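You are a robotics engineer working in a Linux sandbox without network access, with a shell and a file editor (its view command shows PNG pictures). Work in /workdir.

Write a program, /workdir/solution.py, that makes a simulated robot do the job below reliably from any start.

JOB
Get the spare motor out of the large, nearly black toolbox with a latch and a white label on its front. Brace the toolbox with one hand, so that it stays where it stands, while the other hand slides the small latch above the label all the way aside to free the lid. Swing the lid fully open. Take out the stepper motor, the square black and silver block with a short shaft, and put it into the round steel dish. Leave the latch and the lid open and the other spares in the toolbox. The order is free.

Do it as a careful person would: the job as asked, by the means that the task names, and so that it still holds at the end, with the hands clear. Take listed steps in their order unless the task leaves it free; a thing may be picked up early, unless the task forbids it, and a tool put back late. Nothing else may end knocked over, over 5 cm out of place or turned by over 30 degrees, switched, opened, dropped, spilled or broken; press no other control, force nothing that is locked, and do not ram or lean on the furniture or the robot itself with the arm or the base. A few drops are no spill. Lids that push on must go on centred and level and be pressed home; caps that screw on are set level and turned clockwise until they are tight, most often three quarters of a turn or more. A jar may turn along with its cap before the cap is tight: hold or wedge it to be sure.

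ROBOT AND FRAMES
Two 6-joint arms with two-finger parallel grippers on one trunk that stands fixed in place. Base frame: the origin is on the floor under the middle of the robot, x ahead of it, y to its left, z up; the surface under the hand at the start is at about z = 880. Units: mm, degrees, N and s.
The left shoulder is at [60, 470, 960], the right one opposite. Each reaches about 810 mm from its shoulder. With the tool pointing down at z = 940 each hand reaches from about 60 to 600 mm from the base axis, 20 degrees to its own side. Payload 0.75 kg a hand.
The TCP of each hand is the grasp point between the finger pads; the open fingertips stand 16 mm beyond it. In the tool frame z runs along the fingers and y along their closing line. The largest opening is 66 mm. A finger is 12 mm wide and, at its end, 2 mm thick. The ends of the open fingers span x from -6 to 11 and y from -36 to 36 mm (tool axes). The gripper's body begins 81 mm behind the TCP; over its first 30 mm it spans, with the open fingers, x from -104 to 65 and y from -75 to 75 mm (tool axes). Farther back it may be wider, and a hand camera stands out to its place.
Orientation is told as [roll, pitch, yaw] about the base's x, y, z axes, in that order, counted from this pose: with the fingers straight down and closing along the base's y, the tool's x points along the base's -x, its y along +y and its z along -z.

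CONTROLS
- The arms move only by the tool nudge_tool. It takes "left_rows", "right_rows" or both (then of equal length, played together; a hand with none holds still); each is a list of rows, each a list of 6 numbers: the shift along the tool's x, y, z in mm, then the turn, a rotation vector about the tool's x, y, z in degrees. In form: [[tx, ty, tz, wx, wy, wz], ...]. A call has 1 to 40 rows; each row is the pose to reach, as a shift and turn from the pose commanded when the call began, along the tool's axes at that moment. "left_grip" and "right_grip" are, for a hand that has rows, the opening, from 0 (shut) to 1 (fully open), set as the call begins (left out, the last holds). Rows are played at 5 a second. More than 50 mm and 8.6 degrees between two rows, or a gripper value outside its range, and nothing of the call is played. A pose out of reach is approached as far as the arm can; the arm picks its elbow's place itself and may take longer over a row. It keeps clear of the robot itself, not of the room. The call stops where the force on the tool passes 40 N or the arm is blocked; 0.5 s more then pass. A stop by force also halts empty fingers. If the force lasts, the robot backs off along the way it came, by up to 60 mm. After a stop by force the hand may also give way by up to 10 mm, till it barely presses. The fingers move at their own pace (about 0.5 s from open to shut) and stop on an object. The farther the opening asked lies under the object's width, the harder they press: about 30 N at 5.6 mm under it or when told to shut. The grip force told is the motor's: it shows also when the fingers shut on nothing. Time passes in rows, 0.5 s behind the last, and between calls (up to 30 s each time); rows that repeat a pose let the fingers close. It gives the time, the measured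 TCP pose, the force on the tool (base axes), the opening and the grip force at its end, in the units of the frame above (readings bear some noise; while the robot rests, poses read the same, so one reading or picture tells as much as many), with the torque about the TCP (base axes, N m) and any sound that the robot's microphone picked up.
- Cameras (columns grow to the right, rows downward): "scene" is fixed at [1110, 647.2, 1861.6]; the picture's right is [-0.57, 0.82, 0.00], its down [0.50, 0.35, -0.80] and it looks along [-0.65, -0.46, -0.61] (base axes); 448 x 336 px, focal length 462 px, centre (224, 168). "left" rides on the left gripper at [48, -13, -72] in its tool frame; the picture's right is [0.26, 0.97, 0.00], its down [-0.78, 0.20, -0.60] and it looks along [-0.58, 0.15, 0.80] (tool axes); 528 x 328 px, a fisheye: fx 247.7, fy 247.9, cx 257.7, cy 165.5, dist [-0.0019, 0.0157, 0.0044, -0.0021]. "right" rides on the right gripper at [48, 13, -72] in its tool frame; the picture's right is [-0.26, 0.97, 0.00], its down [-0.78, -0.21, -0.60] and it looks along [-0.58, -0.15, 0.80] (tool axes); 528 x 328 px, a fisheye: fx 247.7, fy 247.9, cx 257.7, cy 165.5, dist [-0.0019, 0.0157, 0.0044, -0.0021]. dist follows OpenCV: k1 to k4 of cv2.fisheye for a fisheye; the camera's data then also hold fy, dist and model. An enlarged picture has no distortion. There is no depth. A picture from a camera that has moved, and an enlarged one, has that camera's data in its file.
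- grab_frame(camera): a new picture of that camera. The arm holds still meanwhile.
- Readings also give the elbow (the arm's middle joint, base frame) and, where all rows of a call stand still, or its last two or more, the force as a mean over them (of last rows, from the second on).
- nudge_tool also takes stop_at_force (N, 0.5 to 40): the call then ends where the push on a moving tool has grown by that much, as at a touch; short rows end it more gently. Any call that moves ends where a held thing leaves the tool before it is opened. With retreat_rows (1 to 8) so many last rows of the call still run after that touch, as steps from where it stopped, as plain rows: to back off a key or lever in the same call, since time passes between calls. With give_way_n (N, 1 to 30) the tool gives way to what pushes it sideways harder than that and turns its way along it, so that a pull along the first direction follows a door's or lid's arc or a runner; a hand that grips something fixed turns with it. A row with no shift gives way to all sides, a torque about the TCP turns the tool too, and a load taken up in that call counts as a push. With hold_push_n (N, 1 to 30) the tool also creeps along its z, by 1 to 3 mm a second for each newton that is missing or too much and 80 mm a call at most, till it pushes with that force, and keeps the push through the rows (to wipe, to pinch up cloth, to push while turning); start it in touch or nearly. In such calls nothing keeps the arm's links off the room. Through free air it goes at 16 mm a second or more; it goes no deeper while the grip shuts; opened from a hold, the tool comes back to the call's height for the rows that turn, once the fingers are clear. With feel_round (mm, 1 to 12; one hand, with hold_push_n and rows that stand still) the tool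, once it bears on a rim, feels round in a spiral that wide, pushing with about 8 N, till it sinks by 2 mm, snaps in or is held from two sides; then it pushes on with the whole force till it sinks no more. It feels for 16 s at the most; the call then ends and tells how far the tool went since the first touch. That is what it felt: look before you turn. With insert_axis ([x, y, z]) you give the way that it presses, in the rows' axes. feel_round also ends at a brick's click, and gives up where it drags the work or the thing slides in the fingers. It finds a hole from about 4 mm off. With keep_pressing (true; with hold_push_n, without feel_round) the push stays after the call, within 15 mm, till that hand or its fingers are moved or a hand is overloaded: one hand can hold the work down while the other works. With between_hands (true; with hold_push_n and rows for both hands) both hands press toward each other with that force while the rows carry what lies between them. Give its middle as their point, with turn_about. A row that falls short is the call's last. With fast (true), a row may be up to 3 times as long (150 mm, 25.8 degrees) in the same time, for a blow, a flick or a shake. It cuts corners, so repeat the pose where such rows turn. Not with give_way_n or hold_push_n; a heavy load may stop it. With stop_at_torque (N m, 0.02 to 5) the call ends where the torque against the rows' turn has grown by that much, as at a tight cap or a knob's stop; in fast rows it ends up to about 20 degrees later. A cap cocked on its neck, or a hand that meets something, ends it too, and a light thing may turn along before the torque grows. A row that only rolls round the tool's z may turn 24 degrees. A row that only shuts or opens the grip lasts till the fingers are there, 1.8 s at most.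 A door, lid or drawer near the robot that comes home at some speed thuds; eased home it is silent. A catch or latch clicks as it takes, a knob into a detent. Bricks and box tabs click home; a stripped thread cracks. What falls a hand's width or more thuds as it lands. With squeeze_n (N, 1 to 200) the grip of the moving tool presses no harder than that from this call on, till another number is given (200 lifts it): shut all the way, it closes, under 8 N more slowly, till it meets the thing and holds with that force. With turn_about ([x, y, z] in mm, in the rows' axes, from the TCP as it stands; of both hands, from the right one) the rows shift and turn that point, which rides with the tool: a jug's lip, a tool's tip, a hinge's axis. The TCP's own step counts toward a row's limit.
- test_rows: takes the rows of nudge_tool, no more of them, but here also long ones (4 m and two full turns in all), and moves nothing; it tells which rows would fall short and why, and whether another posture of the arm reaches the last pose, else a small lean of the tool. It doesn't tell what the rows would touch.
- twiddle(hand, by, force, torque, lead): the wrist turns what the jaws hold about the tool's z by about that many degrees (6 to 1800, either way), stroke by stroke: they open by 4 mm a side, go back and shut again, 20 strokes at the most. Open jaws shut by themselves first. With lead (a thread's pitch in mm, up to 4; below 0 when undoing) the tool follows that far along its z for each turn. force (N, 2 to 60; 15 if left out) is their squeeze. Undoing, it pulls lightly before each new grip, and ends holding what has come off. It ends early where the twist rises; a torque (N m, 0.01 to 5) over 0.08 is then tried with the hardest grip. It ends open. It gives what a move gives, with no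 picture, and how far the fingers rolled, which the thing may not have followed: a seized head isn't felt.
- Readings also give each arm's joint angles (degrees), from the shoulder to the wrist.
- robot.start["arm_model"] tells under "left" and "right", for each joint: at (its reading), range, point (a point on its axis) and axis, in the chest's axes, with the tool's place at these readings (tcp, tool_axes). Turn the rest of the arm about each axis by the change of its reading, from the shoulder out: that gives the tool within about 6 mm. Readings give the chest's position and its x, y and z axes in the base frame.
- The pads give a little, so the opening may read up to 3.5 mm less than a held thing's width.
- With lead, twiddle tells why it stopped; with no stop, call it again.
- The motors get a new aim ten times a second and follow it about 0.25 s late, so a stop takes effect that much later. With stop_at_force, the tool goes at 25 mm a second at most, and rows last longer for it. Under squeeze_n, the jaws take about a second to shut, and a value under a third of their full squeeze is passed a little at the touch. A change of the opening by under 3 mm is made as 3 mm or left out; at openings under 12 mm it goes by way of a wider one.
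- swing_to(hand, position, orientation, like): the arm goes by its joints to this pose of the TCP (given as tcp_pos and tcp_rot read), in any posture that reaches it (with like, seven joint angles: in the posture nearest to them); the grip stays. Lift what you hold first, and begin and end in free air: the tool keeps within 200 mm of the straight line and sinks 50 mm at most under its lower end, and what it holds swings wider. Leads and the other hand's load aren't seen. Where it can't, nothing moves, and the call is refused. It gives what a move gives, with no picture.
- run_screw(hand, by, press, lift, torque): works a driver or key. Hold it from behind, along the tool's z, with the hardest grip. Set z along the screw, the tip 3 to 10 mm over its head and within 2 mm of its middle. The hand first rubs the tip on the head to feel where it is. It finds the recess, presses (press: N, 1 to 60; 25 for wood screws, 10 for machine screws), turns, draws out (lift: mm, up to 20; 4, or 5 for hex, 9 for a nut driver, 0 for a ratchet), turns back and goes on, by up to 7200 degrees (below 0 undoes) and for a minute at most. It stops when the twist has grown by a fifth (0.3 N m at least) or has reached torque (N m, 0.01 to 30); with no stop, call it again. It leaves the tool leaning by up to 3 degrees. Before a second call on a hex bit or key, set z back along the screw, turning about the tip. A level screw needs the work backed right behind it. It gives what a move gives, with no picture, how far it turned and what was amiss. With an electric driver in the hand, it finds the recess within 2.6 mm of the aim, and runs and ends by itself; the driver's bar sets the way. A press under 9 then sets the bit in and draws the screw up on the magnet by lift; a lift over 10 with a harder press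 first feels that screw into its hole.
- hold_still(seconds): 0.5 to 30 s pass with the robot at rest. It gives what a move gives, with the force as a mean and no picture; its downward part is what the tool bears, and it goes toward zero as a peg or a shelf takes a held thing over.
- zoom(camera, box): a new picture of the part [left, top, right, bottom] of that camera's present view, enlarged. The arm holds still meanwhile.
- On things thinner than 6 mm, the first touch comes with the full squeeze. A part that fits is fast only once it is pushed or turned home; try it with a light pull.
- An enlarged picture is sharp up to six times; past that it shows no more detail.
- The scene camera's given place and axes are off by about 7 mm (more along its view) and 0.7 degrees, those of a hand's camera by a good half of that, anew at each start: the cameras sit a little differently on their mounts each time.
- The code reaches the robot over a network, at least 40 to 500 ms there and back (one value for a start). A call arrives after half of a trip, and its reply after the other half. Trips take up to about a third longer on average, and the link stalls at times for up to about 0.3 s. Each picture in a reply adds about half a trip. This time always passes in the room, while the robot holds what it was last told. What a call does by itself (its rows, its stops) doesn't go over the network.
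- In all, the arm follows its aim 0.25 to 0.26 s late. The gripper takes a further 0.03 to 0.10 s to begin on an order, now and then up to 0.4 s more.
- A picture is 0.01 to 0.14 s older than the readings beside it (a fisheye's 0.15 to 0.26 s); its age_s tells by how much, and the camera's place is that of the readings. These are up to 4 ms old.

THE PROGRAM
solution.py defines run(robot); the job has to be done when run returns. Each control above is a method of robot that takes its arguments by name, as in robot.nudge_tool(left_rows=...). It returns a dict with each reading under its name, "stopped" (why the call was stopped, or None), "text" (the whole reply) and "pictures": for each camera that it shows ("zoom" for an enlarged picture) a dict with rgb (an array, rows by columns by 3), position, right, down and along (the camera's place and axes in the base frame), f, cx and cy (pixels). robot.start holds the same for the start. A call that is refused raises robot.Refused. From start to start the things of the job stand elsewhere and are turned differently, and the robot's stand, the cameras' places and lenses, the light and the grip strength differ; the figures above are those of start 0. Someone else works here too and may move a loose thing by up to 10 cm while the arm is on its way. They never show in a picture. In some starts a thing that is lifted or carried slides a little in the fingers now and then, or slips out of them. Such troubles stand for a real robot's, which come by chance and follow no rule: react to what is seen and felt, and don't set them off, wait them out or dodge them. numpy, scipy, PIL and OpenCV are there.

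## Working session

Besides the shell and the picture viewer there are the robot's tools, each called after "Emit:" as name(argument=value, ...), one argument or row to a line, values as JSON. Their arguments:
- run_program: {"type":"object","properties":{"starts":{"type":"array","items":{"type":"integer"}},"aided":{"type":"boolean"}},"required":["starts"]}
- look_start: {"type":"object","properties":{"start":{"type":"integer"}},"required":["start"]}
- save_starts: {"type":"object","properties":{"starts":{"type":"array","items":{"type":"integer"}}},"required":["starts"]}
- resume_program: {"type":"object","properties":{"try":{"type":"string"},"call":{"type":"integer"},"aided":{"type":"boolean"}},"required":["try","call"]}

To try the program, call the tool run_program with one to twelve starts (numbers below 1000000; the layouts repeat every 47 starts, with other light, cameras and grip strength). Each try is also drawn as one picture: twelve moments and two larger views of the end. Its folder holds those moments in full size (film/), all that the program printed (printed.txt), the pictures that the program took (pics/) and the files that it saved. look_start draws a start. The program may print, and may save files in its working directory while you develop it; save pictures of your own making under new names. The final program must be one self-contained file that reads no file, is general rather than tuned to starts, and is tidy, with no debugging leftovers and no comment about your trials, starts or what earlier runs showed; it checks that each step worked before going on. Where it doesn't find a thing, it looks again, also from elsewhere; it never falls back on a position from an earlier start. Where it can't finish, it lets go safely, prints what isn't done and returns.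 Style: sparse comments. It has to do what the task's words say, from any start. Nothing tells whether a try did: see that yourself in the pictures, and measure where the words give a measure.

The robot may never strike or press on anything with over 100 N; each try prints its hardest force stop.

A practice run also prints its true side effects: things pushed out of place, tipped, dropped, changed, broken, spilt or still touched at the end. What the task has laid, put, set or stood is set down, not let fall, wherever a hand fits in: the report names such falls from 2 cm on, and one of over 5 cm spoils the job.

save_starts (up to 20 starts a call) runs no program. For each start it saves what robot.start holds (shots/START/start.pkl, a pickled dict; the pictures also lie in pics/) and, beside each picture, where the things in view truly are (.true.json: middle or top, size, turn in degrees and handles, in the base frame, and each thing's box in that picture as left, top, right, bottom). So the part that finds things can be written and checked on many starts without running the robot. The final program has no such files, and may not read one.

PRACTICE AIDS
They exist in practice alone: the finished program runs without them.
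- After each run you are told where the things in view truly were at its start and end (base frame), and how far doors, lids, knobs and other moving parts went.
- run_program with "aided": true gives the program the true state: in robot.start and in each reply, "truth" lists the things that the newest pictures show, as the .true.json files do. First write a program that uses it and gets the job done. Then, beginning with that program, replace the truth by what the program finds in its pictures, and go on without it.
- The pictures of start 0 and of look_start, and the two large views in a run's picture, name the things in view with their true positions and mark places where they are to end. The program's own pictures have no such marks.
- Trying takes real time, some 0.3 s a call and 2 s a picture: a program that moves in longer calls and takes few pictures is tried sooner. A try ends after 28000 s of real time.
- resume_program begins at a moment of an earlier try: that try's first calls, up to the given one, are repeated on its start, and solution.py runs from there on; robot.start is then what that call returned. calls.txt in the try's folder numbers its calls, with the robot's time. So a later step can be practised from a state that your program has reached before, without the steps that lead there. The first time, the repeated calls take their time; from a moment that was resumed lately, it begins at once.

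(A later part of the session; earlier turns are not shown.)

Emit:
run_program(
  starts=[623,624,625,626,627,628,629,630,631,632,633,634],
)

```text
start 623: the program ran to its end; ended at 248 s after 143 calls; force stops 0; side effects: none; picture: runs/059_start623/film.png
truly, at the start (base frame, mm): spares case middle [351.0, -22.0, 924.0], turned -87.0 degrees; spares case latch middle [280.0, -26.0, 965.0], slid to 0.0 (shut 0.0, open 26.0); spares case lid middle [353.0, -22.0, 977.0], turned to -0.0 degrees (shut 0.0, open 96.0); steel parts dish middle [356.0, 328.0, 901.0], turned 97.0 degrees; frame corner middle [534.0, 300.0, 889.0], turned -90.0 degrees
truly, at the end (base frame, mm): spares case middle [353.0, -23.0, 924.0], turned -87.0 degrees; spares case latch middle [283.0, -52.0, 965.0], slid to 26.0 (shut 0.0, open 26.0); spares case lid middle [439.0, -19.0, 1034.0], turned to 96.0 degrees (shut 0.0, open 96.0); stepper motor middle [358.0, 327.0, 923.0], turned -21.0 degrees; steel parts dish middle [356.0, 328.0, 901.0], turned 97.0 degrees; frame corner middle [534.0, 300.0, 889.0], turned -90.0 degrees; glass wash jar middle [590.0, 470.0, 925.0], turned -90.0 degrees; wire brush middle [590.0, 690.0, 900.0], turned -87.0 degrees
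truly, parts that move: spares case latch slides from 0 (shut) to 26 (open) mm: 0 at the start, 0 to 26 on the way, 26 at the end; spares case lid turns from 0 (shut) to 96 (open) degrees: -0 at the start, -0 to 96 on the way, 96 at the end; frame corner screw turns from 0 (shut) to 1440 (open) degrees: 0 at the start, 0 to 0 on the way, 0 at the end; filament dryer dial turns from 0 (shut) to 180 (open) degrees: 0 at the start, 0 to 0 on the way, 0 at the end
Done: the toolbox is open and the motor is in the dish.

start 624: the program ran to its end; ended at 1398 s after 658 calls; force stops 0; side effects: spares case was pushed out of place; picture: runs/059_start624/film.png
truly, at the start (base frame, mm): spares case middle [445.0, -142.0, 924.0], turned -65.0 degrees; spares case latch middle [380.0, -171.0, 965.0], slid to 0.0 (shut 0.0, open 26.0); spares case lid middle [447.0, -140.0, 977.0], turned to -0.0 degrees (shut 0.0, open 96.0); steel parts dish middle [336.0, 173.0, 901.0], turned -147.0 degrees; glass wash jar middle [540.0, 520.0, 925.0], turned -90.0 degrees; frame corner screw middle [520.0, 229.0, 902.0], turned to 0.0 degrees (shut 0.0, open 1440.0); wire brush middle [540.0, 740.0, 900.0], turned -87.0 degrees; frame corner middle [551.0, 207.0, 889.0], turned -90.0 degrees
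truly, at the end (base frame, mm): spares case middle [522.0, -205.0, 924.0], turned -30.0 degrees; spares case latch middle [488.0, -268.0, 965.0], slid to 2.3 (shut 0.0, open 26.0); spares case lid middle [523.0, -203.0, 977.0], turned to -0.0 degrees (shut 0.0, open 96.0); steel parts dish middle [336.0, 173.0, 901.0], turned -147.0 degrees; glass wash jar middle [540.0, 520.0, 925.0], turned -90.0 degrees; wire brush middle [540.0, 740.0, 900.0], turned -87.0 degrees; frame corner middle [551.0, 207.0, 889.0], turned -90.0 degrees
truly, parts that move: spares case latch slides from 0 (shut) to 26 (open) mm: 0 at the start, 0 to 2.3 on the way, 2.3 at the end; spares case lid turns from 0 (shut) to 96 (open) degrees: -0 at the start, -0 to -0 on the way, -0 at the end; frame corner screw turns from 0 (shut) to 1440 (open) degrees: 0 at the start, 0 to 0 on the way, 0 at the end; printer door turns from 0 (shut) to 100 (open) degrees: 57.1 at the start, 57.1 to 57.1 on the way, 57.1 at the end; printer menu dial turns from 0 (shut) to 240 (open) degrees: 0 at the start, 0 to 0 on the way, 0 at the end; printer start key slides from 0 (shut) to 2 (open) mm: -0 at the start, -0 to -0 on the way, -0 at the end; printer stop key slides from 0 (shut) to 2 (open) mm: -0 at the start, -0 to -0 on the way, -0 at the end; side camera turns from -40 (shut) to 40 (open) degrees: -0 at the start, -0 to -0 on the way, -0 at the end
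Setback: a thing is no longer where it was
Setback: the bracing hand slipped
Setback: the bracing hand did not meet the lid
Setback: the bracing hand did not meet the lid
Setback: the bracing hand did not meet the lid
Setback: the bracing hand did not meet the lid
Setback: the bracing hand did not meet the lid
Setback: the bracing hand slipped
Setback: the bracing hand slipped
Setback: the bracing hand did not meet the lid
Setback: did not find the toolbox's label
Setback: the bracing hand did not meet the lid
Setback: the bracing hand did not meet the lid
Setback: a thing is no longer where it was
Not done: the latch is not aside; the lid is not fully open; the motor is not in the dish

start 625: the program ran to its end; ended at 414 s after 237 calls; force stops 0; side effects: none; picture: runs/059_start625/film.png
truly, at the start (base frame, mm): spares case middle [491.0, -96.0, 924.0], turned -68.0 degrees; spares case latch middle [425.0, -122.0, 965.0], slid to 0.0 (shut 0.0, open 26.0); spares case lid middle [493.0, -95.0, 977.0], turned to -0.0 degrees (shut 0.0, open 96.0); steel parts dish middle [449.0, 249.0, 901.0], turned -133.0 degrees; glass wash jar middle [540.0, 520.0, 925.0], turned -90.0 degrees; wire brush middle [540.0, 740.0, 900.0], turned -87.0 degrees; frame corner middle [648.0, 350.0, 889.0], turned -90.0 degrees
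truly, at the end (base frame, mm): spares case middle [495.0, -93.0, 924.0], turned -69.0 degrees; spares case latch middle [439.0, -143.0, 965.0], slid to 26.0 (shut 0.0, open 26.0); spares case lid middle [575.0, -61.0, 1034.0], turned to 96.0 degrees (shut 0.0, open 96.0); stepper motor middle [450.0, 254.0, 923.0], turned -143.0 degrees; steel parts dish middle [449.0, 249.0, 901.0], turned -133.0 degrees; glass wash jar middle [540.0, 520.0, 925.0], turned -90.0 degrees; wire brush middle [540.0, 740.0, 900.0], turned -87.0 degrees; frame corner middle [648.0, 350.0, 889.0], turned -90.0 degrees
truly, parts that move: spares case latch slides from 0 (shut) to 26 (open) mm: 0 at the start, 0 to 26 on the way, 26 at the end; spares case lid turns from 0 (shut) to 96 (open) degrees: -0 at the start, -0 to 96 on the way, 96 at the end; frame corner screw turns from 0 (shut) to 1440 (open) degrees: -0 at the start, -0 to -0 on the way, -0 at the end; printer door turns from 0 (shut) to 100 (open) degrees: 57.1 at the start, 57.1 to 57.1 on the way, 57.1 at the end; left belt tension knob turns from 0 (shut) to 180 (open) degrees: 180 at the start, 180 to 180 on the way, 180 at the end; side camera turns from -40 (shut) to 40 (open) degrees: -0 at the start, -0 to -0 on the way, -0 at the end; filament dryer dial turns from 0 (shut) to 180 (open) degrees: 0 at the start, 0 to 0 on the way, 0 at the end; filament dryer lid turns from 0 (shut) to 105 (open) degrees: -0 at the start, -0 to -0 on the way, -0 at the end
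Setback: stopped in row 6 (right hand): the held thing left the tool; the commanded pose is now the measured one
Setback: stopped in row 7 (right hand): the held thing left the tool; the commanded pose is now the measured one
Setback: the motor is not where it was
Done: the toolbox is open and the motor is in the dish.

start 626: the program ran to its end; ended at 244 s after 132 calls; force stops 0; side effects: none; picture: runs/059_start626/film.png
truly, at the start (base frame, mm): spares case middle [384.0, -85.0, 924.0], turned -114.0 degrees; spares case latch middle [320.0, -56.0, 965.0], slid to 0.0 (shut 0.0, open 26.0); spares case lid middle [387.0, -86.0, 977.0], turned to -0.0 degrees (shut 0.0, open 96.0); steel parts dish middle [373.0, 180.0, 901.0], turned -114.0 degrees; glass wash jar middle [540.0, 420.0, 925.0], turned -90.0 degrees; wire brush middle [540.0, 640.0, 900.0], turned -87.0 degrees; frame corner middle [551.0, 304.0, 889.0], turned -90.0 degrees; empty spool middle [655.0, 485.0, 903.0], turned -82.0 degrees
truly, at the end (base frame, mm): spares case middle [387.0, -88.0, 924.0], turned -113.0 degrees; spares case latch middle [312.0, -83.0, 965.0], slid to 26.0 (shut 0.0, open 26.0); spares case lid middle [466.0, -122.0, 1034.0], turned to 96.0 degrees (shut 0.0, open 96.0); stepper motor middle [374.0, 182.0, 923.0], turned -136.0 degrees; steel parts dish middle [373.0, 180.0, 901.0], turned -114.0 degrees; glass wash jar middle [540.0, 420.0, 925.0], turned -90.0 degrees; frame corner screw middle [520.0, 326.0, 902.0], turned to -0.0 degrees (shut 0.0, open 1440.0); wire brush middle [540.0, 640.0, 900.0], turned -87.0 degrees; frame corner middle [551.0, 304.0, 889.0], turned -90.0 degrees; empty spool middle [655.0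, 485.0, 903.0], turned -82.0 degrees
truly, parts that move: spares case latch slides from 0 (shut) to 26 (open) mm: 0 at the start, 0 to 26 on the way, 26 at the end; spares case lid turns from 0 (shut) to 96 (open) degrees: -0 at the start, -0 to 96 on the way, 96 at the end; frame corner screw turns from 0 (shut) to 1440 (open) degrees: -0 at the start, -0 to -0 on the way, -0 at the end; filament dryer dial turns from 0 (shut) to 180 (open) degrees: 0 at the start, 0 to 0 on the way, 0 at the end
Done: the toolbox is open and the motor is in the dish.

start 627: the program ran to its end; ended at 319 s after 180 calls; force stops 0; side effects: none; picture: runs/059_start627/film.png
truly, at the start (base frame, mm): spares case middle [368.0, -172.0, 924.0], turned -70.0 degrees; spares case latch middle [301.0, -196.0, 965.0], slid to 0.0 (shut 0.0, open 26.0); spares case lid middle [370.0, -171.0, 977.0], turned to -0.0 degrees (shut 0.0, open 96.0); steel parts dish middle [441.0, 141.0, 901.0], turned 77.0 degrees; glass wash jar middle [540.0, 420.0, 925.0], turned -90.0 degrees; wire brush middle [540.0, 640.0, 900.0], turned -87.0 degrees; frame corner middle [581.0, 250.0, 889.0], turned -90.0 degrees; empty spool middle [655.0, 485.0, 903.0], turned -82.0 degrees
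truly, at the end (base frame, mm): spares case middle [371.0, -172.0, 924.0], turned -70.0 degrees; spares case latch middle [313.0, -220.0, 965.0], slid to 26.0 (shut 0.0, open 26.0); spares case lid middle [452.0, -143.0, 1034.0], turned to 96.0 degrees (shut 0.0, open 96.0); stepper motor middle [437.0, 144.0, 923.0], turned 163.0 degrees; steel parts dish middle [441.0, 141.0, 901.0], turned 77.0 degrees; glass wash jar middle [540.0, 420.0, 925.0], turned -90.0 degrees; wire brush middle [540.0, 640.0, 900.0], turned -87.0 degrees; frame corner screw middle [550.0, 272.0, 902.0], turned to 0.0 degrees (shut 0.0, open 1440.0); frame corner middle [581.0, 250.0, 889.0], turned -90.0 degrees; small blower housing middle [341.0, -150.0, 888.0], turned -78.0 degrees; empty spool middle [655.0, 485.0, 903.0], turned -82.0 degrees
truly, parts that move: spares case latch slides from 0 (shut) to 26 (open) mm: 0 at the start, 0 to 26 on the way, 26 at the end; spares case lid turns from 0 (shut) to 96 (open) degrees: -0 at the start, -0 to 96 on the way, 96 at the end; frame corner screw turns from 0 (shut) to 1440 (open) degrees: 0 at the start, 0 to 0 on the way, 0 at the end; filament dryer dial turns from 0 (shut) to 180 (open) degrees: 0 at the start, 0 to 0 on the way, 0 at the end
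Done: the toolbox is open and the motor is in the dish.

start 628: the program ran to its end; ended at 300 s after 167 calls; force stops 0; side effects: none; picture: runs/059_start628/film.png
truly, at the start (base frame, mm): spares case middle [459.0, -31.0, 924.0], turned -145.0 degrees; spares case latch middle [418.0, 27.0, 965.0], slid to 0.0 (shut 0.0, open 26.0); spares case lid middle [461.0, -33.0, 977.0], turned to -0.0 degrees (shut 0.0, open 96.0); steel parts dish middle [389.0, 240.0, 901.0], turned -45.0 degrees; glass wash jar middle [540.0, 520.0, 925.0], turned -90.0 degrees; frame corner middle [551.0, 254.0, 889.0], turned -90.0 degrees; wire brush middle [540.0, 740.0, 900.0], turned -87.0 degrees
truly, at the end (base frame, mm): spares case middle [458.0, -32.0, 924.0], turned -144.0 degrees; spares case latch middle [395.0, 9.0, 965.0], slid to 26.0 (shut 0.0, open 26.0); spares case lid middle [509.0, -101.0, 1034.0], turned to 96.0 degrees (shut 0.0, open 96.0); stepper motor middle [388.0, 239.0, 923.0], turned 142.0 degrees; steel parts dish middle [389.0, 240.0, 901.0], turned -45.0 degrees; glass wash jar middle [540.0, 520.0, 925.0], turned -90.0 degrees; frame corner screw middle [520.0, 276.0, 902.0], turned to -0.0 degrees (shut 0.0, open 1440.0); frame corner middle [551.0, 254.0, 889.0], turned -90.0 degrees; wire brush middle [540.0, 740.0, 900.0], turned -87.0 degrees; empty spool middle [655.0, 585.0, 903.0], turned -82.0 degrees
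truly, parts that move: spares case latch slides from 0 (shut) to 26 (open) mm: 0 at the start, 0 to 26 on the way, 26 at the end; spares case lid turns from 0 (shut) to 96 (open) degrees: -0 at the start, -0 to 96 on the way, 96 at the end; frame corner screw turns from 0 (shut) to 1440 (open) degrees: -0 at the start, -0 to -0 on the way, -0 at the end; filament dryer dial turns from 0 (shut) to 180 (open) degrees: 0 at the start, 0 to 0 on the way, 0 at the end; side camera turns from -40 (shut) to 40 (open) degrees: -0 at the start, -0 to -0 on the way, -0 at the end; printer door turns from 0 (shut) to 100 (open) degrees: 57.1 at the start, 57.1 to 57.1 on the way, 57.1 at the end; printer menu dial turns from 0 (shut) to 240 (open) degrees: 0 at the start, 0 to 0 on the way, 0 at the end
Done: the toolbox is open and the motor is in the dish.

start 629: the program ran to its end; ended at 3023 s after 2554 calls; force stops 0; side effects: none; picture: runs/059_start629/film.png
truly, at the start (base frame, mm): spares case middle [569.0, -105.0, 924.0], turned -58.0 degrees; spares case lid middle [571.0, -104.0, 977.0], turned to -0.0 degrees (shut 0.0, open 96.0); steel parts dish middle [482.0, 250.0, 901.0], turned 28.0 degrees; glass wash jar middle [540.0, 470.0, 925.0], turned -90.0 degrees; wire brush middle [540.0, 690.0, 900.0], turned -87.0 degrees; empty spool middle [655.0, 535.0, 903.0], turned -82.0 degrees
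truly, at the end (base frame, mm): spares case middle [573.0, -83.0, 924.0], turned -60.0 degrees; spares case latch middle [525.0, -141.0, 965.0], slid to 26.0 (shut 0.0, open 26.0); spares case lid middle [647.0, -39.0, 1034.0], turned to 96.0 degrees (shut 0.0, open 96.0); stepper motor middle [487.0, 252.0, 923.0], turned 41.0 degrees; steel parts dish middle [482.0, 250.0, 901.0], turned 28.0 degrees; glass wash jar middle [540.0, 470.0, 925.0], turned -90.0 degrees; wire brush middle [540.0, 690.0, 900.0], turned -87.0 degrees; empty spool middle [655.0, 535.0, 903.0], turned -82.0 degrees
truly, parts that move: spares case lid turns from 0 (shut) to 96 (open) degrees: -0 at the start, -0 to 96 on the way, 96 at the end; spares case latch slides from 0 (shut) to 26 (open) mm: 0 at the start, 0 to 26 on the way, 26 at the end; frame corner screw turns from 0 (shut) to 1440 (open) degrees: -0 at the start, -0 to -0 on the way, -0 at the end; printer door turns from 0 (shut) to 100 (open) degrees: 57.1 at the start, 57.1 to 57.1 on the way, 57.1 at the end; printer menu dial turns from 0 (shut) to 240 (open) degrees: 0 at the start, 0 to 0 on the way, 0 at the end; left belt tension knob turns from 0 (shut) to 180 (open) degrees: 180 at the start, 180 to 180 on the way, 180 at the end; side camera turns from -40 (shut) to 40 (open) degrees: -0 at the start, -0 to -0 on the way, -0 at the end; filament dryer dial turns from 0 (shut) to 180 (open) degrees: 0 at the start, 0 to 0 on the way, 0 at the end
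Setback: the latch is not all the way aside
Setback: the latch is not all the way aside
Setback: the latch is not all the way aside
Setback: the latch is not all the way aside
Setback: the latch is not all the way aside
Setback: the latch is not all the way aside
Setback: the latch is not all the way aside
Setback: the latch is not all the way aside
Setback: the latch is not all the way aside
Setback: the latch is not all the way aside
Setback: the latch is not all the way aside
Setback: the latch is not all the way aside
Done: the toolbox is open and the motor is in the dish.

start 630: the program ran to its end; ended at 349 s after 169 calls; force stops 0; side effects: none; picture: runs/059_start630/film.png
truly, at the start (base frame, mm): spares case middle [339.0, -119.0, 924.0], turned -134.0 degrees; spares case latch middle [288.0, -70.0, 965.0], slid to 0.0 (shut 0.0, open 26.0); spares case lid middle [341.0, -121.0, 977.0], turned to -0.0 degrees (shut 0.0, open 96.0); steel parts dish middle [450.0, 137.0, 901.0], turned 65.0 degrees; glass wash jar middle [540.0, 570.0, 925.0], turned -90.0 degrees; frame corner middle [551.0, 328.0, 889.0], turned -90.0 degrees
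truly, at the end (base frame, mm): spares case middle [341.0, -122.0, 924.0], turned -133.0 degrees; spares case latch middle [271.0, -92.0, 965.0], slid to 26.0 (shut 0.0, open 26.0); spares case lid middle [403.0, -181.0, 1034.0], turned to 96.0 degrees (shut 0.0, open 96.0); stepper motor middle [452.0, 138.0, 923.0], turned -135.0 degrees; steel parts dish middle [450.0, 137.0, 901.0], turned 65.0 degrees; glass wash jar middle [540.0, 570.0, 925.0], turned -90.0 degrees; frame corner screw middle [520.0, 350.0, 902.0], turned to 0.0 degrees (shut 0.0, open 1440.0); frame corner middle [551.0, 328.0, 889.0], turned -90.0 degrees
truly, parts that move: spares case latch slides from 0 (shut) to 26 (open) mm: 0 at the start, 0 to 26 on the way, 26 at the end; spares case lid turns from 0 (shut) to 96 (open) degrees: -0 at the start, -0 to 96 on the way, 96 at the end; frame corner screw turns from 0 (shut) to 1440 (open) degrees: 0 at the start, 0 to 0 on the way, 0 at the end; printer door turns from 0 (shut) to 100 (open) degrees: 57.1 at the start, 57.1 to 57.1 on the way, 57.1 at the end; side camera turns from -40 (shut) to 40 (open) degrees: -0 at the start, -0 to -0 on the way, -0 at the end; filament dryer dial turns from 0 (shut) to 180 (open) degrees: 0 at the start, 0 to 0 on the way, 0 at the end
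Done: the toolbox is open and the motor is in the dish.

start 631: the program ran to its end; ended at 204 s after 122 calls; force stops 0; side effects: none; picture: runs/059_start631/film.png
truly, at the start (base frame, mm): spares case middle [371.0, -45.0, 924.0], turned -167.0 degrees; spares case latch middle [354.0, 24.0, 965.0], slid to 0.0 (shut 0.0, open 26.0); spares case lid middle [371.0, -48.0, 977.0], turned to -0.0 degrees (shut 0.0, open 96.0); steel parts dish middle [327.0, 172.0, 901.0], turned -29.0 degrees; glass wash jar middle [540.0, 620.0, 925.0], turned -90.0 degrees; frame corner middle [551.0, 260.0, 889.0], turned -90.0 degrees
truly, at the end (base frame, mm): spares case middle [372.0, -48.0, 924.0], turned -167.0 degrees; spares case latch middle [330.0, 16.0, 965.0], slid to 26.0 (shut 0.0, open 26.0); spares case lid middle [391.0, -131.0, 1034.0], turned to 96.0 degrees (shut 0.0, open 96.0); stepper motor middle [328.0, 170.0, 923.0], turned -159.0 degrees; steel parts dish middle [327.0, 172.0, 901.0], turned -29.0 degrees; glass wash jar middle [540.0, 620.0, 925.0], turned -90.0 degrees; frame corner screw middle [520.0, 282.0, 902.0], turned to -0.0 degrees (shut 0.0, open 1440.0); frame corner middle [551.0, 260.0, 889.0], turned -90.0 degrees
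truly, parts that move: spares case latch slides from 0 (shut) to 26 (open) mm: 0 at the start, 0 to 26 on the way, 26 at the end; spares case lid turns from 0 (shut) to 96 (open) degrees: -0 at the start, -0 to 96 on the way, 96 at the end; frame corner screw turns from 0 (shut) to 1440 (open) degrees: -0 at the start, -0 to -0 on the way, -0 at the end; printer door turns from 0 (shut) to 100 (open) degrees: 57.1 at the start, 57.1 to 57.1 on the way, 57.1 at the end
Done: the toolbox is open and the motor is in the dish.

start 632: the program ran to its end; ended at 234 s after 129 calls; force stops 1, the hardest at 40 N; side effects: none; picture: runs/059_start632/film.png
truly, at the start (base frame, mm): spares case middle [419.0, -8.0, 924.0], turned 172.0 degrees; spares case latch middle [429.0, 62.0, 965.0], slid to 0.0 (shut 0.0, open 26.0); spares case lid middle [418.0, -11.0, 977.0], turned to -0.0 degrees (shut 0.0, open 96.0); steel parts dish middle [303.0, 271.0, 901.0], turned -139.0 degrees; glass wash jar middle [540.0, 570.0, 925.0], turned -90.0 degrees; frame corner middle [551.0, 257.0, 889.0], turned -90.0 degrees
truly, at the end (base frame, mm): spares case middle [420.0, -13.0, 924.0], turned 171.0 degrees; spares case latch middle [405.0, 61.0, 965.0], slid to 26.0 (shut 0.0, open 26.0); spares case lid middle [406.0, -98.0, 1034.0], turned to 96.0 degrees (shut 0.0, open 96.0); stepper motor middle [303.0, 269.0, 923.0], turned 167.0 degrees; steel parts dish middle [303.0, 271.0, 901.0], turned -139.0 degrees; glass wash jar middle [540.0, 570.0, 925.0], turned -90.0 degrees; frame corner middle [551.0, 257.0, 889.0], turned -90.0 degrees
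truly, parts that move: spares case latch slides from 0 (shut) to 26 (open) mm: 0 at the start, 0 to 26 on the way, 26 at the end; spares case lid turns from 0 (shut) to 96 (open) degrees: -0 at the start, -0 to 96 on the way, 96 at the end; frame corner screw turns from 0 (shut) to 1440 (open) degrees: 0 at the start, 0 to 0 on the way, 0 at the end; filament dryer dial turns from 0 (shut) to 180 (open) degrees: 0 at the start, 0 to 0 on the way, 0 at the end; printer door turns from 0 (shut) to 100 (open) degrees: 57.1 at the start, 57.1 to 57.1 on the way, 57.1 at the end
Done: the toolbox is open and the motor is in the dish.

start 633: the program ran to its end; ended at 370 s after 182 calls; force stops 0; side effects: none; picture: runs/059_start633/film.png
truly, at the start (base frame, mm): spares case middle [446.0, -66.0, 924.0], turned -105.0 degrees; spares case latch middle [378.0, -48.0, 965.0], slid to 0.0 (shut 0.0, open 26.0); spares case lid middle [448.0, -67.0, 977.0], turned to -0.0 degrees (shut 0.0, open 96.0); steel parts dish middle [379.0, 187.0, 901.0], turned -166.0 degrees; glass wash jar middle [590.0, 520.0, 925.0], turned -90.0 degrees; frame corner middle [601.0, 291.0, 889.0], turned -90.0 degrees
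truly, at the end (base frame, mm): spares case middle [449.0, -70.0, 924.0], turned -106.0 degrees; spares case latch middle [374.0, -76.0, 965.0], slid to 26.0 (shut 0.0, open 26.0); spares case lid middle [532.0, -93.0, 1034.0], turned to 95.8 degrees (shut 0.0, open 96.0); stepper motor middle [387.0, 185.0, 911.0], turned -98.0 degrees; steel parts dish middle [379.0, 186.0, 901.0], turned -164.0 degrees; glass wash jar middle [590.0, 520.0, 925.0], turned -90.0 degrees; frame corner middle [601.0, 291.0, 889.0], turned -90.0 degrees
truly, parts that move: spares case latch slides from 0 (shut) to 26 (open) mm: 0 at the start, 0 to 26 on the way, 26 at the end; spares case lid turns from 0 (shut) to 96 (open) degrees: -0 at the start, -0 to 96 on the way, 95.8 at the end; frame corner screw turns from 0 (shut) to 1440 (open) degrees: -0 at the start, -0 to -0 on the way, -0 at the end; left belt tension knob turns from 0 (shut) to 180 (open) degrees: 180 at the start, 180 to 180 on the way, 180 at the end; side camera turns from -40 (shut) to 40 (open) degrees: -0 at the start, -0 to -0 on the way, -0 at the end
Setback: stopped in row 10 (left hand): the held thing left the tool; the commanded pose is now the measured one
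Setback: stopped in row 10 (left hand): the held thing left the tool; the commanded pose is now the measured one
Done: the toolbox is open and the motor is in the dish.

start 634: the program ran to its end; ended at 341 s after 183 calls; force stops 0; side effects: none; picture: runs/059_start634/film.png
truly, at the start (base frame, mm): spares case middle [442.0, -97.0, 924.0], turned -91.0 degrees; spares case latch middle [371.0, -96.0, 965.0], slid to 0.0 (shut 0.0, open 26.0); spares case lid middle [445.0, -97.0, 977.0], turned to -0.0 degrees (shut 0.0, open 96.0); steel parts dish middle [416.0, 231.0, 901.0], turned 72.0 degrees; glass wash jar middle [540.0, 470.0, 925.0], turned -90.0 degrees; wire brush middle [540.0, 690.0, 900.0], turned -87.0 degrees; frame corner middle [615.0, 300.0, 889.0], turned -90.0 degrees; empty spool middle [655.0, 535.0, 903.0], turned -82.0 degrees
truly, at the end (base frame, mm): spares case middle [444.0, -96.0, 924.0], turned -91.0 degrees; spares case latch middle [372.0, -121.0, 965.0], slid to 26.0 (shut 0.0, open 26.0); spares case lid middle [530.0, -97.0, 1034.0], turned to 96.0 degrees (shut 0.0, open 96.0); stepper motor middle [413.0, 231.0, 923.0], turned -91.0 degrees; steel parts dish middle [416.0, 231.0, 901.0], turned 72.0 degrees; glass wash jar middle [540.0, 470.0, 925.0], turned -90.0 degrees; wire brush middle [540.0, 690.0, 900.0], turned -87.0 degrees; frame corner middle [615.0, 300.0, 889.0], turned -90.0 degrees; empty spool middle [655.0, 535.0, 903.0], turned -82.0 degrees
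truly, parts that move: spares case latch slides from 0 (shut) to 26 (open) mm: 0 at the start, 0 to 26 on the way, 26 at the end; spares case lid turns from 0 (shut) to 96 (open) degrees: -0 at the start, -0 to 96 on the way, 96 at the end; left belt tension knob turns from 0 (shut) to 180 (open) degrees: 180 at the start, 180 to 180 on the way, 180 at the end; side camera turns from -40 (shut) to 40 (open) degrees: -0 at the start, -0 to -0 on the way, -0 at the end; frame corner screw turns from 0 (shut) to 1440 (open) degrees: 0 at the start, 0 to 0 on the way, 0 at the end; filament dryer dial turns from 0 (shut) to 180 (open) degrees: 0 at the start, 0 to 0 on the way, 0 at the end
Setback: the motor is not in the fingers
Done: the toolbox is open and the motor is in the dish.
```

```bash
cd /workdir && ls runs/059_start624 runs/059_start624/pics | head -80 && head -120 runs/059_start624/calls.txt | cut -c1-220
```

```text
runs/059_start624:
calls.txt
film
film.png
pics
printed.txt
solution.py

runs/059_start624/pics:
000_left.json
000_left.png
000_right.json
000_right.png
000_scene.json
000_scene.png
001_zoom.json
001_zoom.png
003_zoom.json
003_zoom.png
006_zoom.json
006_zoom.png
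007_zoom.json
007_zoom.png
011_zoom.json
011_zoom.png
012_zoom.json
012_zoom.png
013_zoom.json
013_zoom.png
014_zoom.json
014_zoom.png
015_zoom.json
015_zoom.png
016_zoom.json
016_zoom.png
021_zoom.json
021_zoom.png
022_zoom.json
022_zoom.png
024_zoom.json
024_zoom.png
035_zoom.json
035_zoom.png
073_zoom.json
073_zoom.png
105_zoom.json
105_zoom.png
135_zoom.json
135_zoom.png
145_zoom.json
145_zoom.png
146_zoom.json
146_zoom.png
147_zoom.json
147_zoom.png
149_zoom.json
149_zoom.png
150_zoom.json
150_zoom.png
151_zoom.json
151_zoom.png
155_zoom.json
155_zoom.png
160_zoom.json
160_zoom.png
161_zoom.json
161_zoom.png
163_zoom.json
163_zoom.png
177_zoom.json
177_zoom.png
207_zoom.json
207_zoom.png
208_zoom.json
208_zoom.png
209_zoom.json
209_zoom.png
210_zoom.json
210_zoom.png
211_zoom.json
1 0.1 s zoom
2 3.4 s nudge_tool
3 3.5 s zoom
4 6.4 s nudge_tool
5 6.5 s zoom
6 6.6 s zoom
7 10.9 s nudge_tool
8 13.7 s nudge_tool
9 13.8 s zoom
10 14.0 s zoom
11 14.4 s zoom
12 14.9 s zoom
13 15.2 s zoom
14 15.5 s zoom
15 21.7 s nudge_tool
16 27.1 s nudge_tool
17 27.3 s zoom
18 27.5 s zoom
19 30.0 s nudge_tool
20 30.1 s zoom
21 33.0 s nudge_tool
22 34.2 s nudge_tool
23 35.4 s nudge_tool
24 36.8 s nudge_tool
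25 38.4 s nudge_tool
26 39.4 s nudge_tool
27 40.4 s nudge_tool
28 41.4 s nudge_tool
29 41.5 s zoom
30 42.8 s nudge_tool
31 43.8 s nudge_tool
32 44.6 s nudge_tool
33 45.4 s nudge_tool
34 46.2 s nudge_tool
35 47.5 s nudge_tool
36 48.3 s nudge_tool
37 49.1 s nudge_tool
38 49.9 s nudge_tool
39 50.8 s nudge_tool
40 51.8 s nudge_tool
41 52.6 s nudge_tool
42 53.4 s nudge_tool
43 54.4 s nudge_tool
44 55.8 s nudge_tool
45 56.6 s nudge_tool
46 57.4 s nudge_tool
47 58.2 s nudge_tool
48 59.2 s nudge_tool
49 60.0 s nudge_tool
50 60.8 s nudge_tool
51 61.6 s nudge_tool
52 62.4 s nudge_tool
53 63.2 s nudge_tool
54 64.0 s nudge_tool
55 64.8 s nudge_tool
56 65.8 s nudge_tool
57 66.6 s nudge_tool
58 67.6 s nudge_tool
59 69.7 s nudge_tool
60 70.9 s nudge_tool
61 71.0 s zoom
62 72.5 s nudge_tool
63 73.7 s nudge_tool
64 74.5 s nudge_tool
65 75.3 s nudge_tool
66 76.1 s nudge_tool
67 76.9 s nudge_tool
68 78.3 s nudge_tool
69 79.1 s nudge_tool
70 79.9 s nudge_tool
71 80.7 s nudge_tool
72 81.6 s nudge_tool
73 82.4 s nudge_tool
74 83.2 s nudge_tool
75 84.0 s nudge_tool
76 84.8 s nudge_tool
77 85.7 s nudge_tool
78 86.5 s nudge_tool
79 87.3 s nudge_tool
80 88.1 s nudge_tool
81 88.9 s nudge_tool
82 89.8 s nudge_tool
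83 90.5 s nudge_tool
84 91.5 s nudge_tool
85 92.3 s nudge_tool
86 93.2 s nudge_tool
87 95.0 s nudge_tool
88 96.4 s nudge_tool
89 96.5 s zoom
90 97.8 s nudge_tool
91 98.8 s nudge_tool
92 99.8 s nudge_tool
93 100.6 s nudge_tool
94 101.5 s nudge_tool
95 102.9 s nudge_tool
96 103.7 s nudge_tool
97 104.5 s nudge_tool
98 105.3 s nudge_tool
99 106.1 s nudge_tool
100 106.9 s nudge_tool
101 107.7 s nudge_tool
102 108.5 s nudge_tool
103 109.3 s nudge_tool
104 110.1 s nudge_tool
105 110.9 s nudge_tool
106 111.7 s nudge_tool
107 112.5 s nudge_tool
108 113.3 s nudge_tool
109 114.1 s nudge_tool
110 114.9 s nudge_tool
111 115.7 s nudge_tool
112 116.5 s nudge_tool
113 118.3 s nudge_tool
114 119.9 s nudge_tool
115 120.0 s zoom
116 121.5 s nudge_tool
117 124.7 s nudge_tool
118 126.2 s nudge_tool
119 131.0 s nudge_tool
120 137.0 s nudge_tool
```

View /workdir/runs/059_start624/film.png

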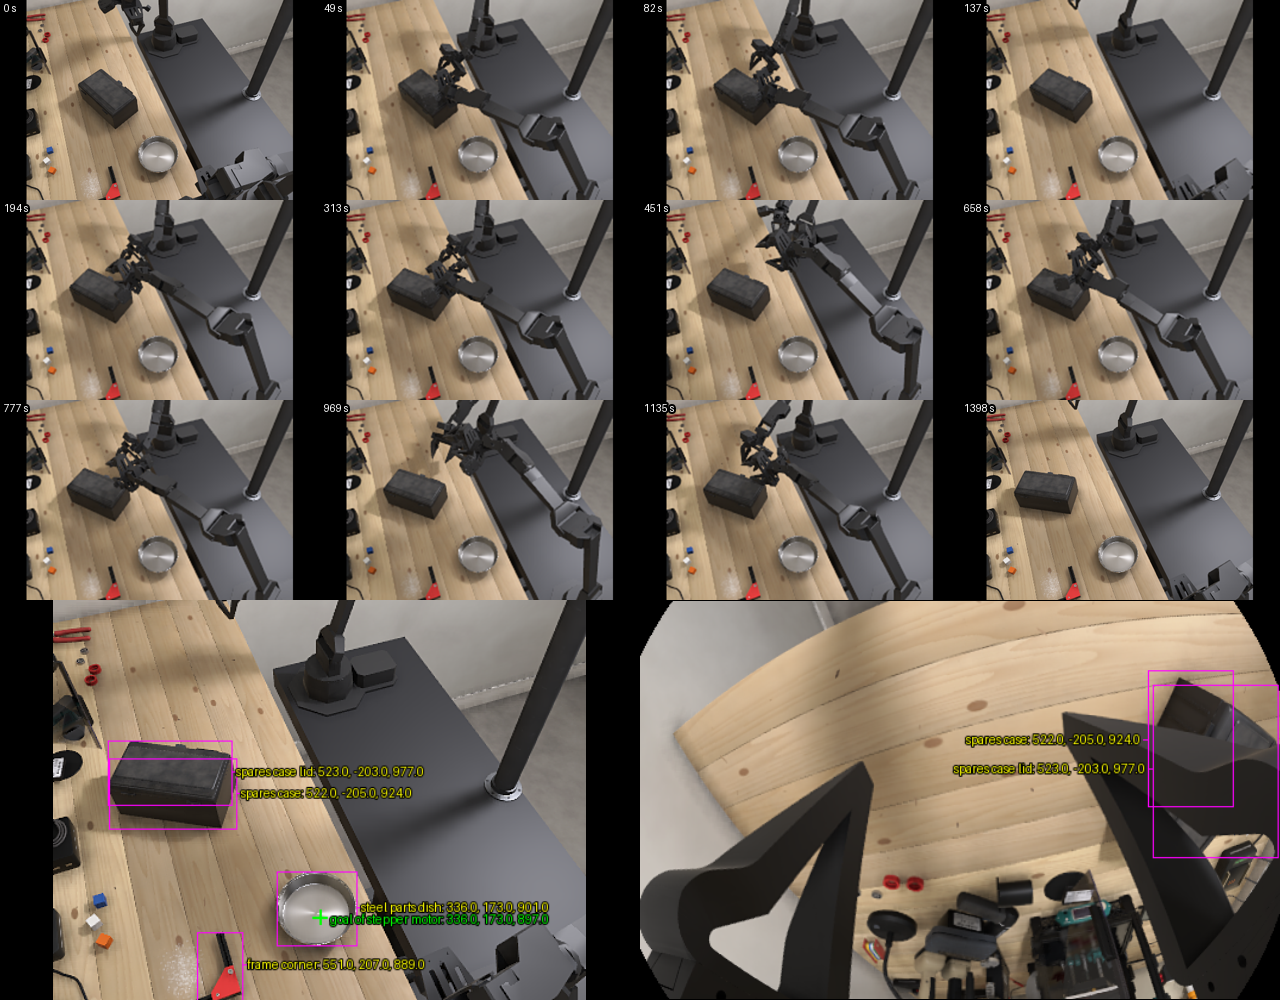

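```bash
cd /workdir && cat > mont.py <<'E'
import sys,glob,os
from PIL import Image, ImageDraw
def mont(files,out,w=420,cols=4):
    ims=[]
    for f in files:
        im=Image.open(f).convert('RGB'); s=w/max(im.size); im=im.resize((int(im.size[0]*s),int(im.size[1]*s)))
        im=im.point(lambda v:int(255*(v/255)**0.7))
        ImageDraw.Draw(im).text((3,3),os.path.basename(f),fill=(255,0,0)); ims.append(im)
    h=max(i.size[1] for i in ims); rows=-(-len(ims)//cols)
    M=Image.new('RGB',(w*cols,h*rows))
    for k,i in enumerate(ims): M.paste(i,(k%cols*w,k//cols*h))
    M.save(out)
if __name__=='__main__':
    d=sys.argv[1]; mont([glob.glob(f'{d}/pics/{int(n):03d}_*.png')[0] for n in sys.argv[2:]],'m.png')
E
python3 mont.py runs/059_start624 21 22 24 35 73 105 135 163; ls runs/059_start624/film; cat lt.py | head -50; cat src/x1.py src/x2.py src/y6.py; cat build.sh
```

```text
00_0s.png
01_49s.png
02_82s.png
03_137s.png
04_194s.png
05_313s.png
06_451s.png
07_658s.png
08_777s.png
09_969s.png
10_1135s.png
11_1398s.png
import sys,glob,re
full='-v' in sys.argv
for f in sorted(sum([glob.glob('runs/%s*/out.txt'%a) for a in sys.argv[1:] if a!='-v'],[])):
    s=open(f).read();print('#',f[5:-8],re.search(r'^latch .*',s,re.M)[0] if re.search(r'^latch .*',s,re.M) else '')
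    o=''
    for l in s.split('== lid')[0].splitlines():
        w=l.split()
        if l.startswith('   latch'):
            if full: o+='%s/%s/%s %s %s %s %s %s; '%(w[1],w[2][1:],w[3],w[4],w[5],w[10],w[12],w[-1])
            last=l;rs.append(int(re.sub(r'\D','',w[5])));n+=1;sw+='S' in w[5];Fs.append(float(w[4][1:]));br.append(int(w[12][1:]))
        elif 'latch start' in l: rs=[];n=sw=0;Fs=[];br=[];o+='\n  ' if full else ''
        elif l.startswith('  offset'):
            if o or 'rs' in dir() and rs: o+=' {n%d S%d F%.0f r%d b%d}'%(n,sw,max(Fs or [0]),max(rs or [0]),max(br or [0])) if 'rs' in dir() and rs else '';rs=[]
            o+=' ['+' '.join(w[1:])+']'
        elif l.startswith('REPLY'): o+=' STOP-'+w[1]
        elif l.startswith('Setback'): o+=' <'+l[9:45]+'>'
        elif l.startswith('   bear'): o+=' bear(%s)'%' '.join(l.split('T')[0].split()[1:])
        elif l.startswith('    lean') and full: o+=' '+''.join(l.split('lean')[1:]).strip()
    print('  ',o)

DEBUG=True
LOG=[];KEPT=[];JOB=None;STAGE=['start']
np.set_printoptions(suppress=True,precision=2,linewidth=170)
def describe(R):
    z=R[:,2];az=math.degrees(math.atan2(z[1],z[0]));dip=math.degrees(math.asin(np.clip(-z[2],-1,1)))
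    return round(az),round(dip),round(rotvec(aimed(az,dip).T@R)[2])
TRUTH={};FIRST={}
def note(reply):
    for t in reply.get('truth') or []: TRUTH[t['name']]=t;FIRST.setdefault(t['name'],t)
def true_box():
    if 'spares case' not in TRUTH: return ''
    a,b=FIRST['spares case'],TRUTH['spares case'];d=turn(-a['yaw']*Z)@np.subtract(b['centre'],a['centre'])
    return 'T %.0f %.0f %.0f L%s'%(d[0],d[1],wrap(b['yaw']-a['yaw']),TRUTH.get('spares case latch',{}).get('now'))
def log(h,reply):
    note(reply)
    LOG.append((h.name,h.q,h.ik(h.aim,h.q),h.lead.copy(),h.force,reply[h.name+'_ft_torque'],reply['stopped']))
    if reply['stopped'] or 'short' in reply['text'] or reply.get('sound'): print('REPLY',h.name,reply['stopped'],reply.get('sound'),h.width,h.force)
def keep(h,view,reply):
    note(reply)
    KEPT.append(dict(stage=STAGE[0],hand=h.name if h else 'scene',pic=reply['pictures'].get('zoom') or reply['pictures']['scene'],camera=view.camera,hidden=view.hidden.copy(),tool=h.tool if h else None,reading=h.reading if h else None,width=h.width if h else None,truth=reply.get('truth'),box=JOB.box,dish=JOB.dish,lid=JOB.lid,qs=[k.q for k in JOB.hands]))
def stage(s): STAGE[0]=s;print('==',s)
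def dump():
    import pickle,zlib
    for k in KEPT:
        k['pic']=dict(k['pic']);k['pic']['rgb']=cv2.imencode('.png',np.asarray(k['pic']['rgb']))[1];k['hidden']=cv2.imencode('.png',k['hidden'])[1]
    pickle.dump(KEPT,open('kept.pkl','wb'));pickle.dump(LOG,open('log.pkl','wb'))
SETBACKS=9
def prime(robot):
    r=robot.hold_still(seconds=0.5);r['pictures']={n:robot.grab_frame(camera=n)['pictures'][n] for n in('left','right')};robot.start=r
def check(j):
    print('SURVEY box',j.box[:2,3].round(),round(yaw_of(j.box)),'dish',j.dish[:2,3].round(),'lid',j.lid)
def sighted(j,quality,motor):
    print('  motor', round(quality, 2), round(tilt_of(motor)), apply(inv(j.box), apply(motor,MOTOR_MIDDLE)).round(1), round(wrap(yaw_of(motor) - yaw_of(j.box), 360 if lying(motor) else 90)))
def run(robot):
    import io,contextlib,traceback
    global JOB
    buf=io.StringIO()
    with contextlib.redirect_stdout(buf):
        try: JOB=Job(robot);JOB.work()
        except Exception as e: traceback.print_exc(file=buf);print(repr(e))
        finally: dump()
    s=buf.getvalue();open('out.txt','w').write(s);L=s.splitlines();print('|'.join([l[:60] for l in L[:-1] if l.startswith('Setback')]+L[-1:]))

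def step(self):
    if self.unlatched: self.setbacks=99
    else: old(self)
old=Job.step;Job.step=step;SETBACKS=1
cd /workdir; cat src/[a-i]_*.py src/x1.py src/x2.py > solution.py
```

View /workdir/m.png

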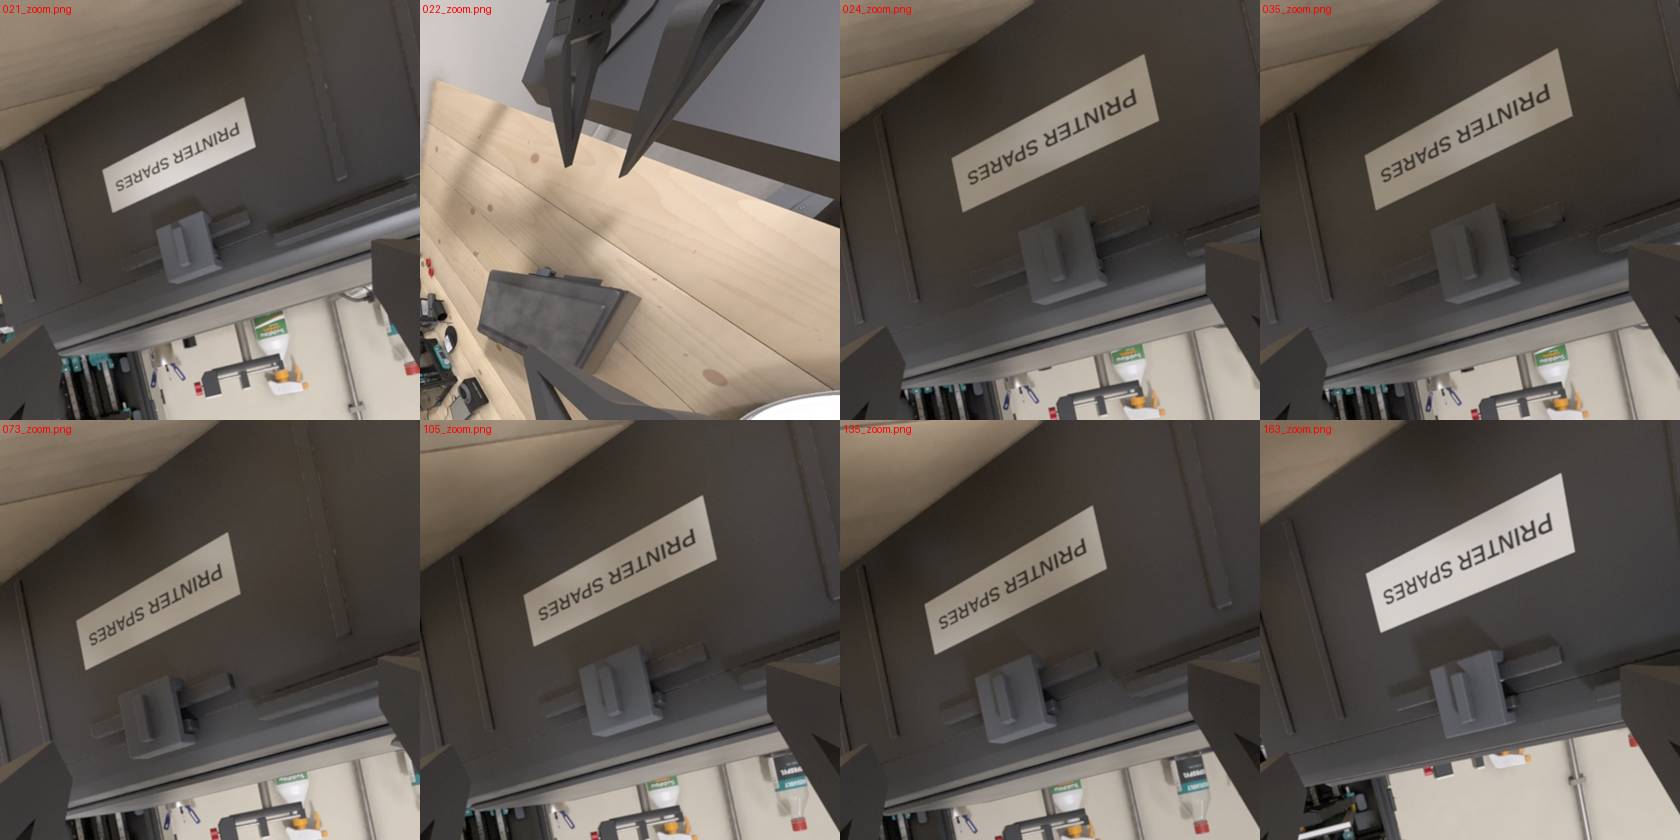

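```bash
cd /workdir && ls runs/059_start629/pics | grep png | tr '\n' ' ' | cut -c1-1500; grep -n zoom runs/059_start629/calls.txt | wc -l
```

```text
000_left.png 000_right.png 000_scene.png 001_zoom.png 003_zoom.png 006_zoom.png 007_zoom.png 011_zoom.png 012_zoom.png 013_zoom.png 014_zoom.png 015_zoom.png 016_zoom.png 020_zoom.png 022_zoom.png 024_zoom.png 037_zoom.png 070_zoom.png 1008_zoom.png 1014_zoom.png 1016_zoom.png 1018_zoom.png 1021_zoom.png 1022_zoom.png 1023_zoom.png 1024_zoom.png 1025_zoom.png 1026_zoom.png 102_zoom.png 1030_zoom.png 1034_zoom.png 1035_zoom.png 1037_zoom.png 1047_zoom.png 1073_zoom.png 1099_zoom.png 1123_zoom.png 1149_zoom.png 1173_zoom.png 1197_zoom.png 1204_zoom.png 1206_zoom.png 1208_zoom.png 1211_zoom.png 1212_zoom.png 1213_zoom.png 1214_zoom.png 1215_zoom.png 1216_zoom.png 1219_zoom.png 1222_zoom.png 1223_zoom.png 1225_zoom.png 1227_zoom.png 1237_zoom.png 1264_zoom.png 1290_zoom.png 1314_zoom.png 131_zoom.png 1340_zoom.png 1366_zoom.png 1391_zoom.png 1398_zoom.png 1400_zoom.png 1402_zoom.png 1405_zoom.png 1406_zoom.png 1407_zoom.png 1408_zoom.png 1409_zoom.png 1410_zoom.png 1413_zoom.png 1416_zoom.png 1417_zoom.png 1419_zoom.png 1430_zoom.png 1456_zoom.png 1479_zoom.png 1506_zoom.png 1532_zoom.png 1558_zoom.png 1583_zoom.png 1589_zoom.png 158_zoom.png 1591_zoom.png 1593_zoom.png 1596_zoom.png 1597_zoom.png 1598_zoom.png 1599_zoom.png 1600_zoom.png 1601_zoom.png 1604_zoom.png 1608_zoom.png 1609_zoom.png 1611_zoom.png 1622_zoom.png 1646_zoom.png 1672_zoom.png 1695_zoom.png 1721_zoom.png 1746_zoom.png 1772_zoom.png 1778_zoom.png 1780_zoom.png 1782_zoom.png 1786_zoom.png 1787_zoom.png 1788_zo
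295
```

View /workdir/runs/059_start629/film.png

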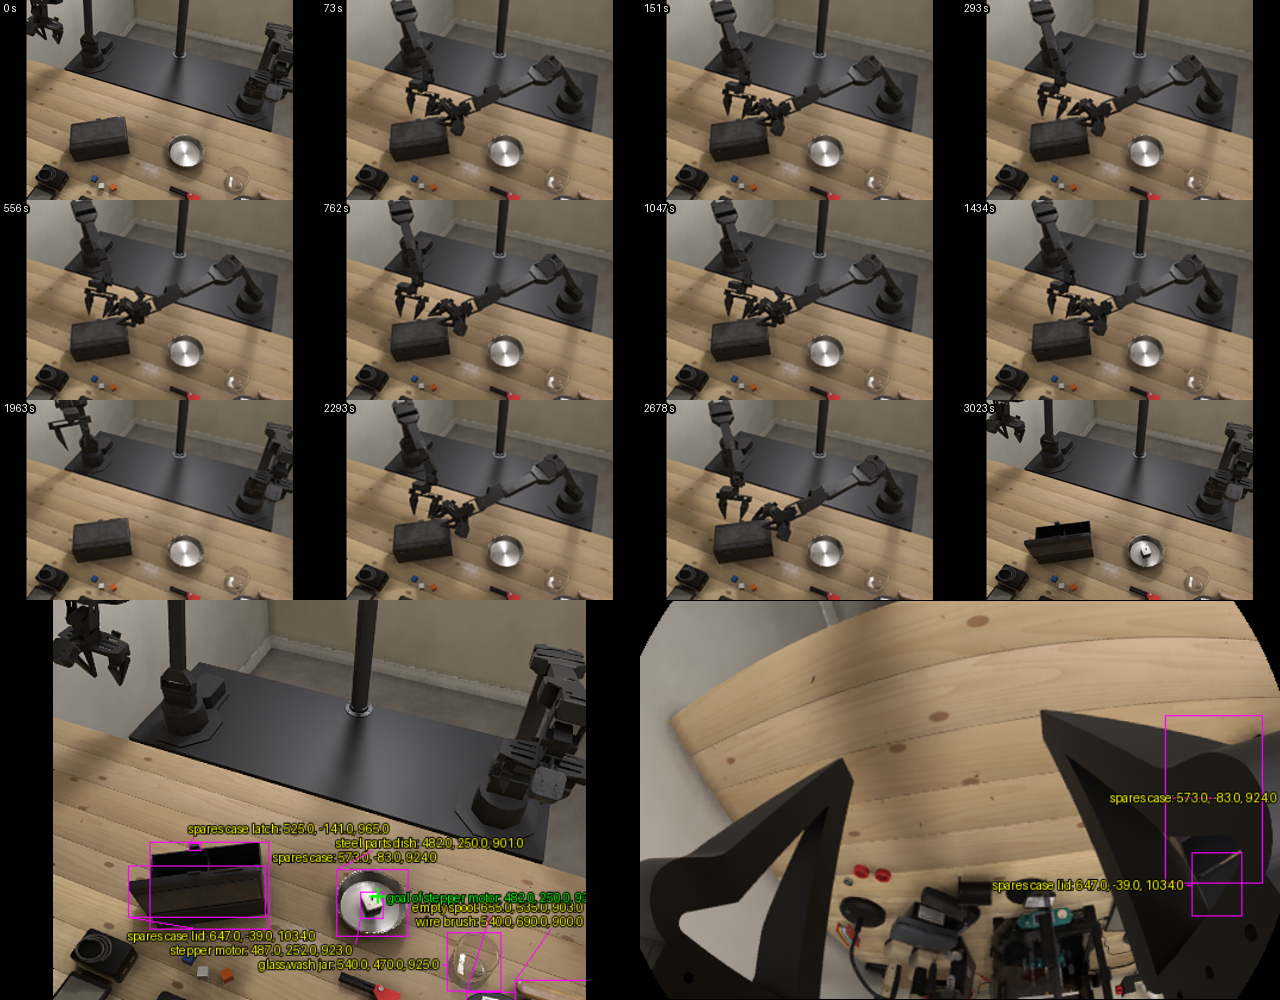

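```bash
cd /workdir && python3 mont.py runs/059_start629 24 37 70 102 131 158 1047 1197
```

```text
(no output)
```

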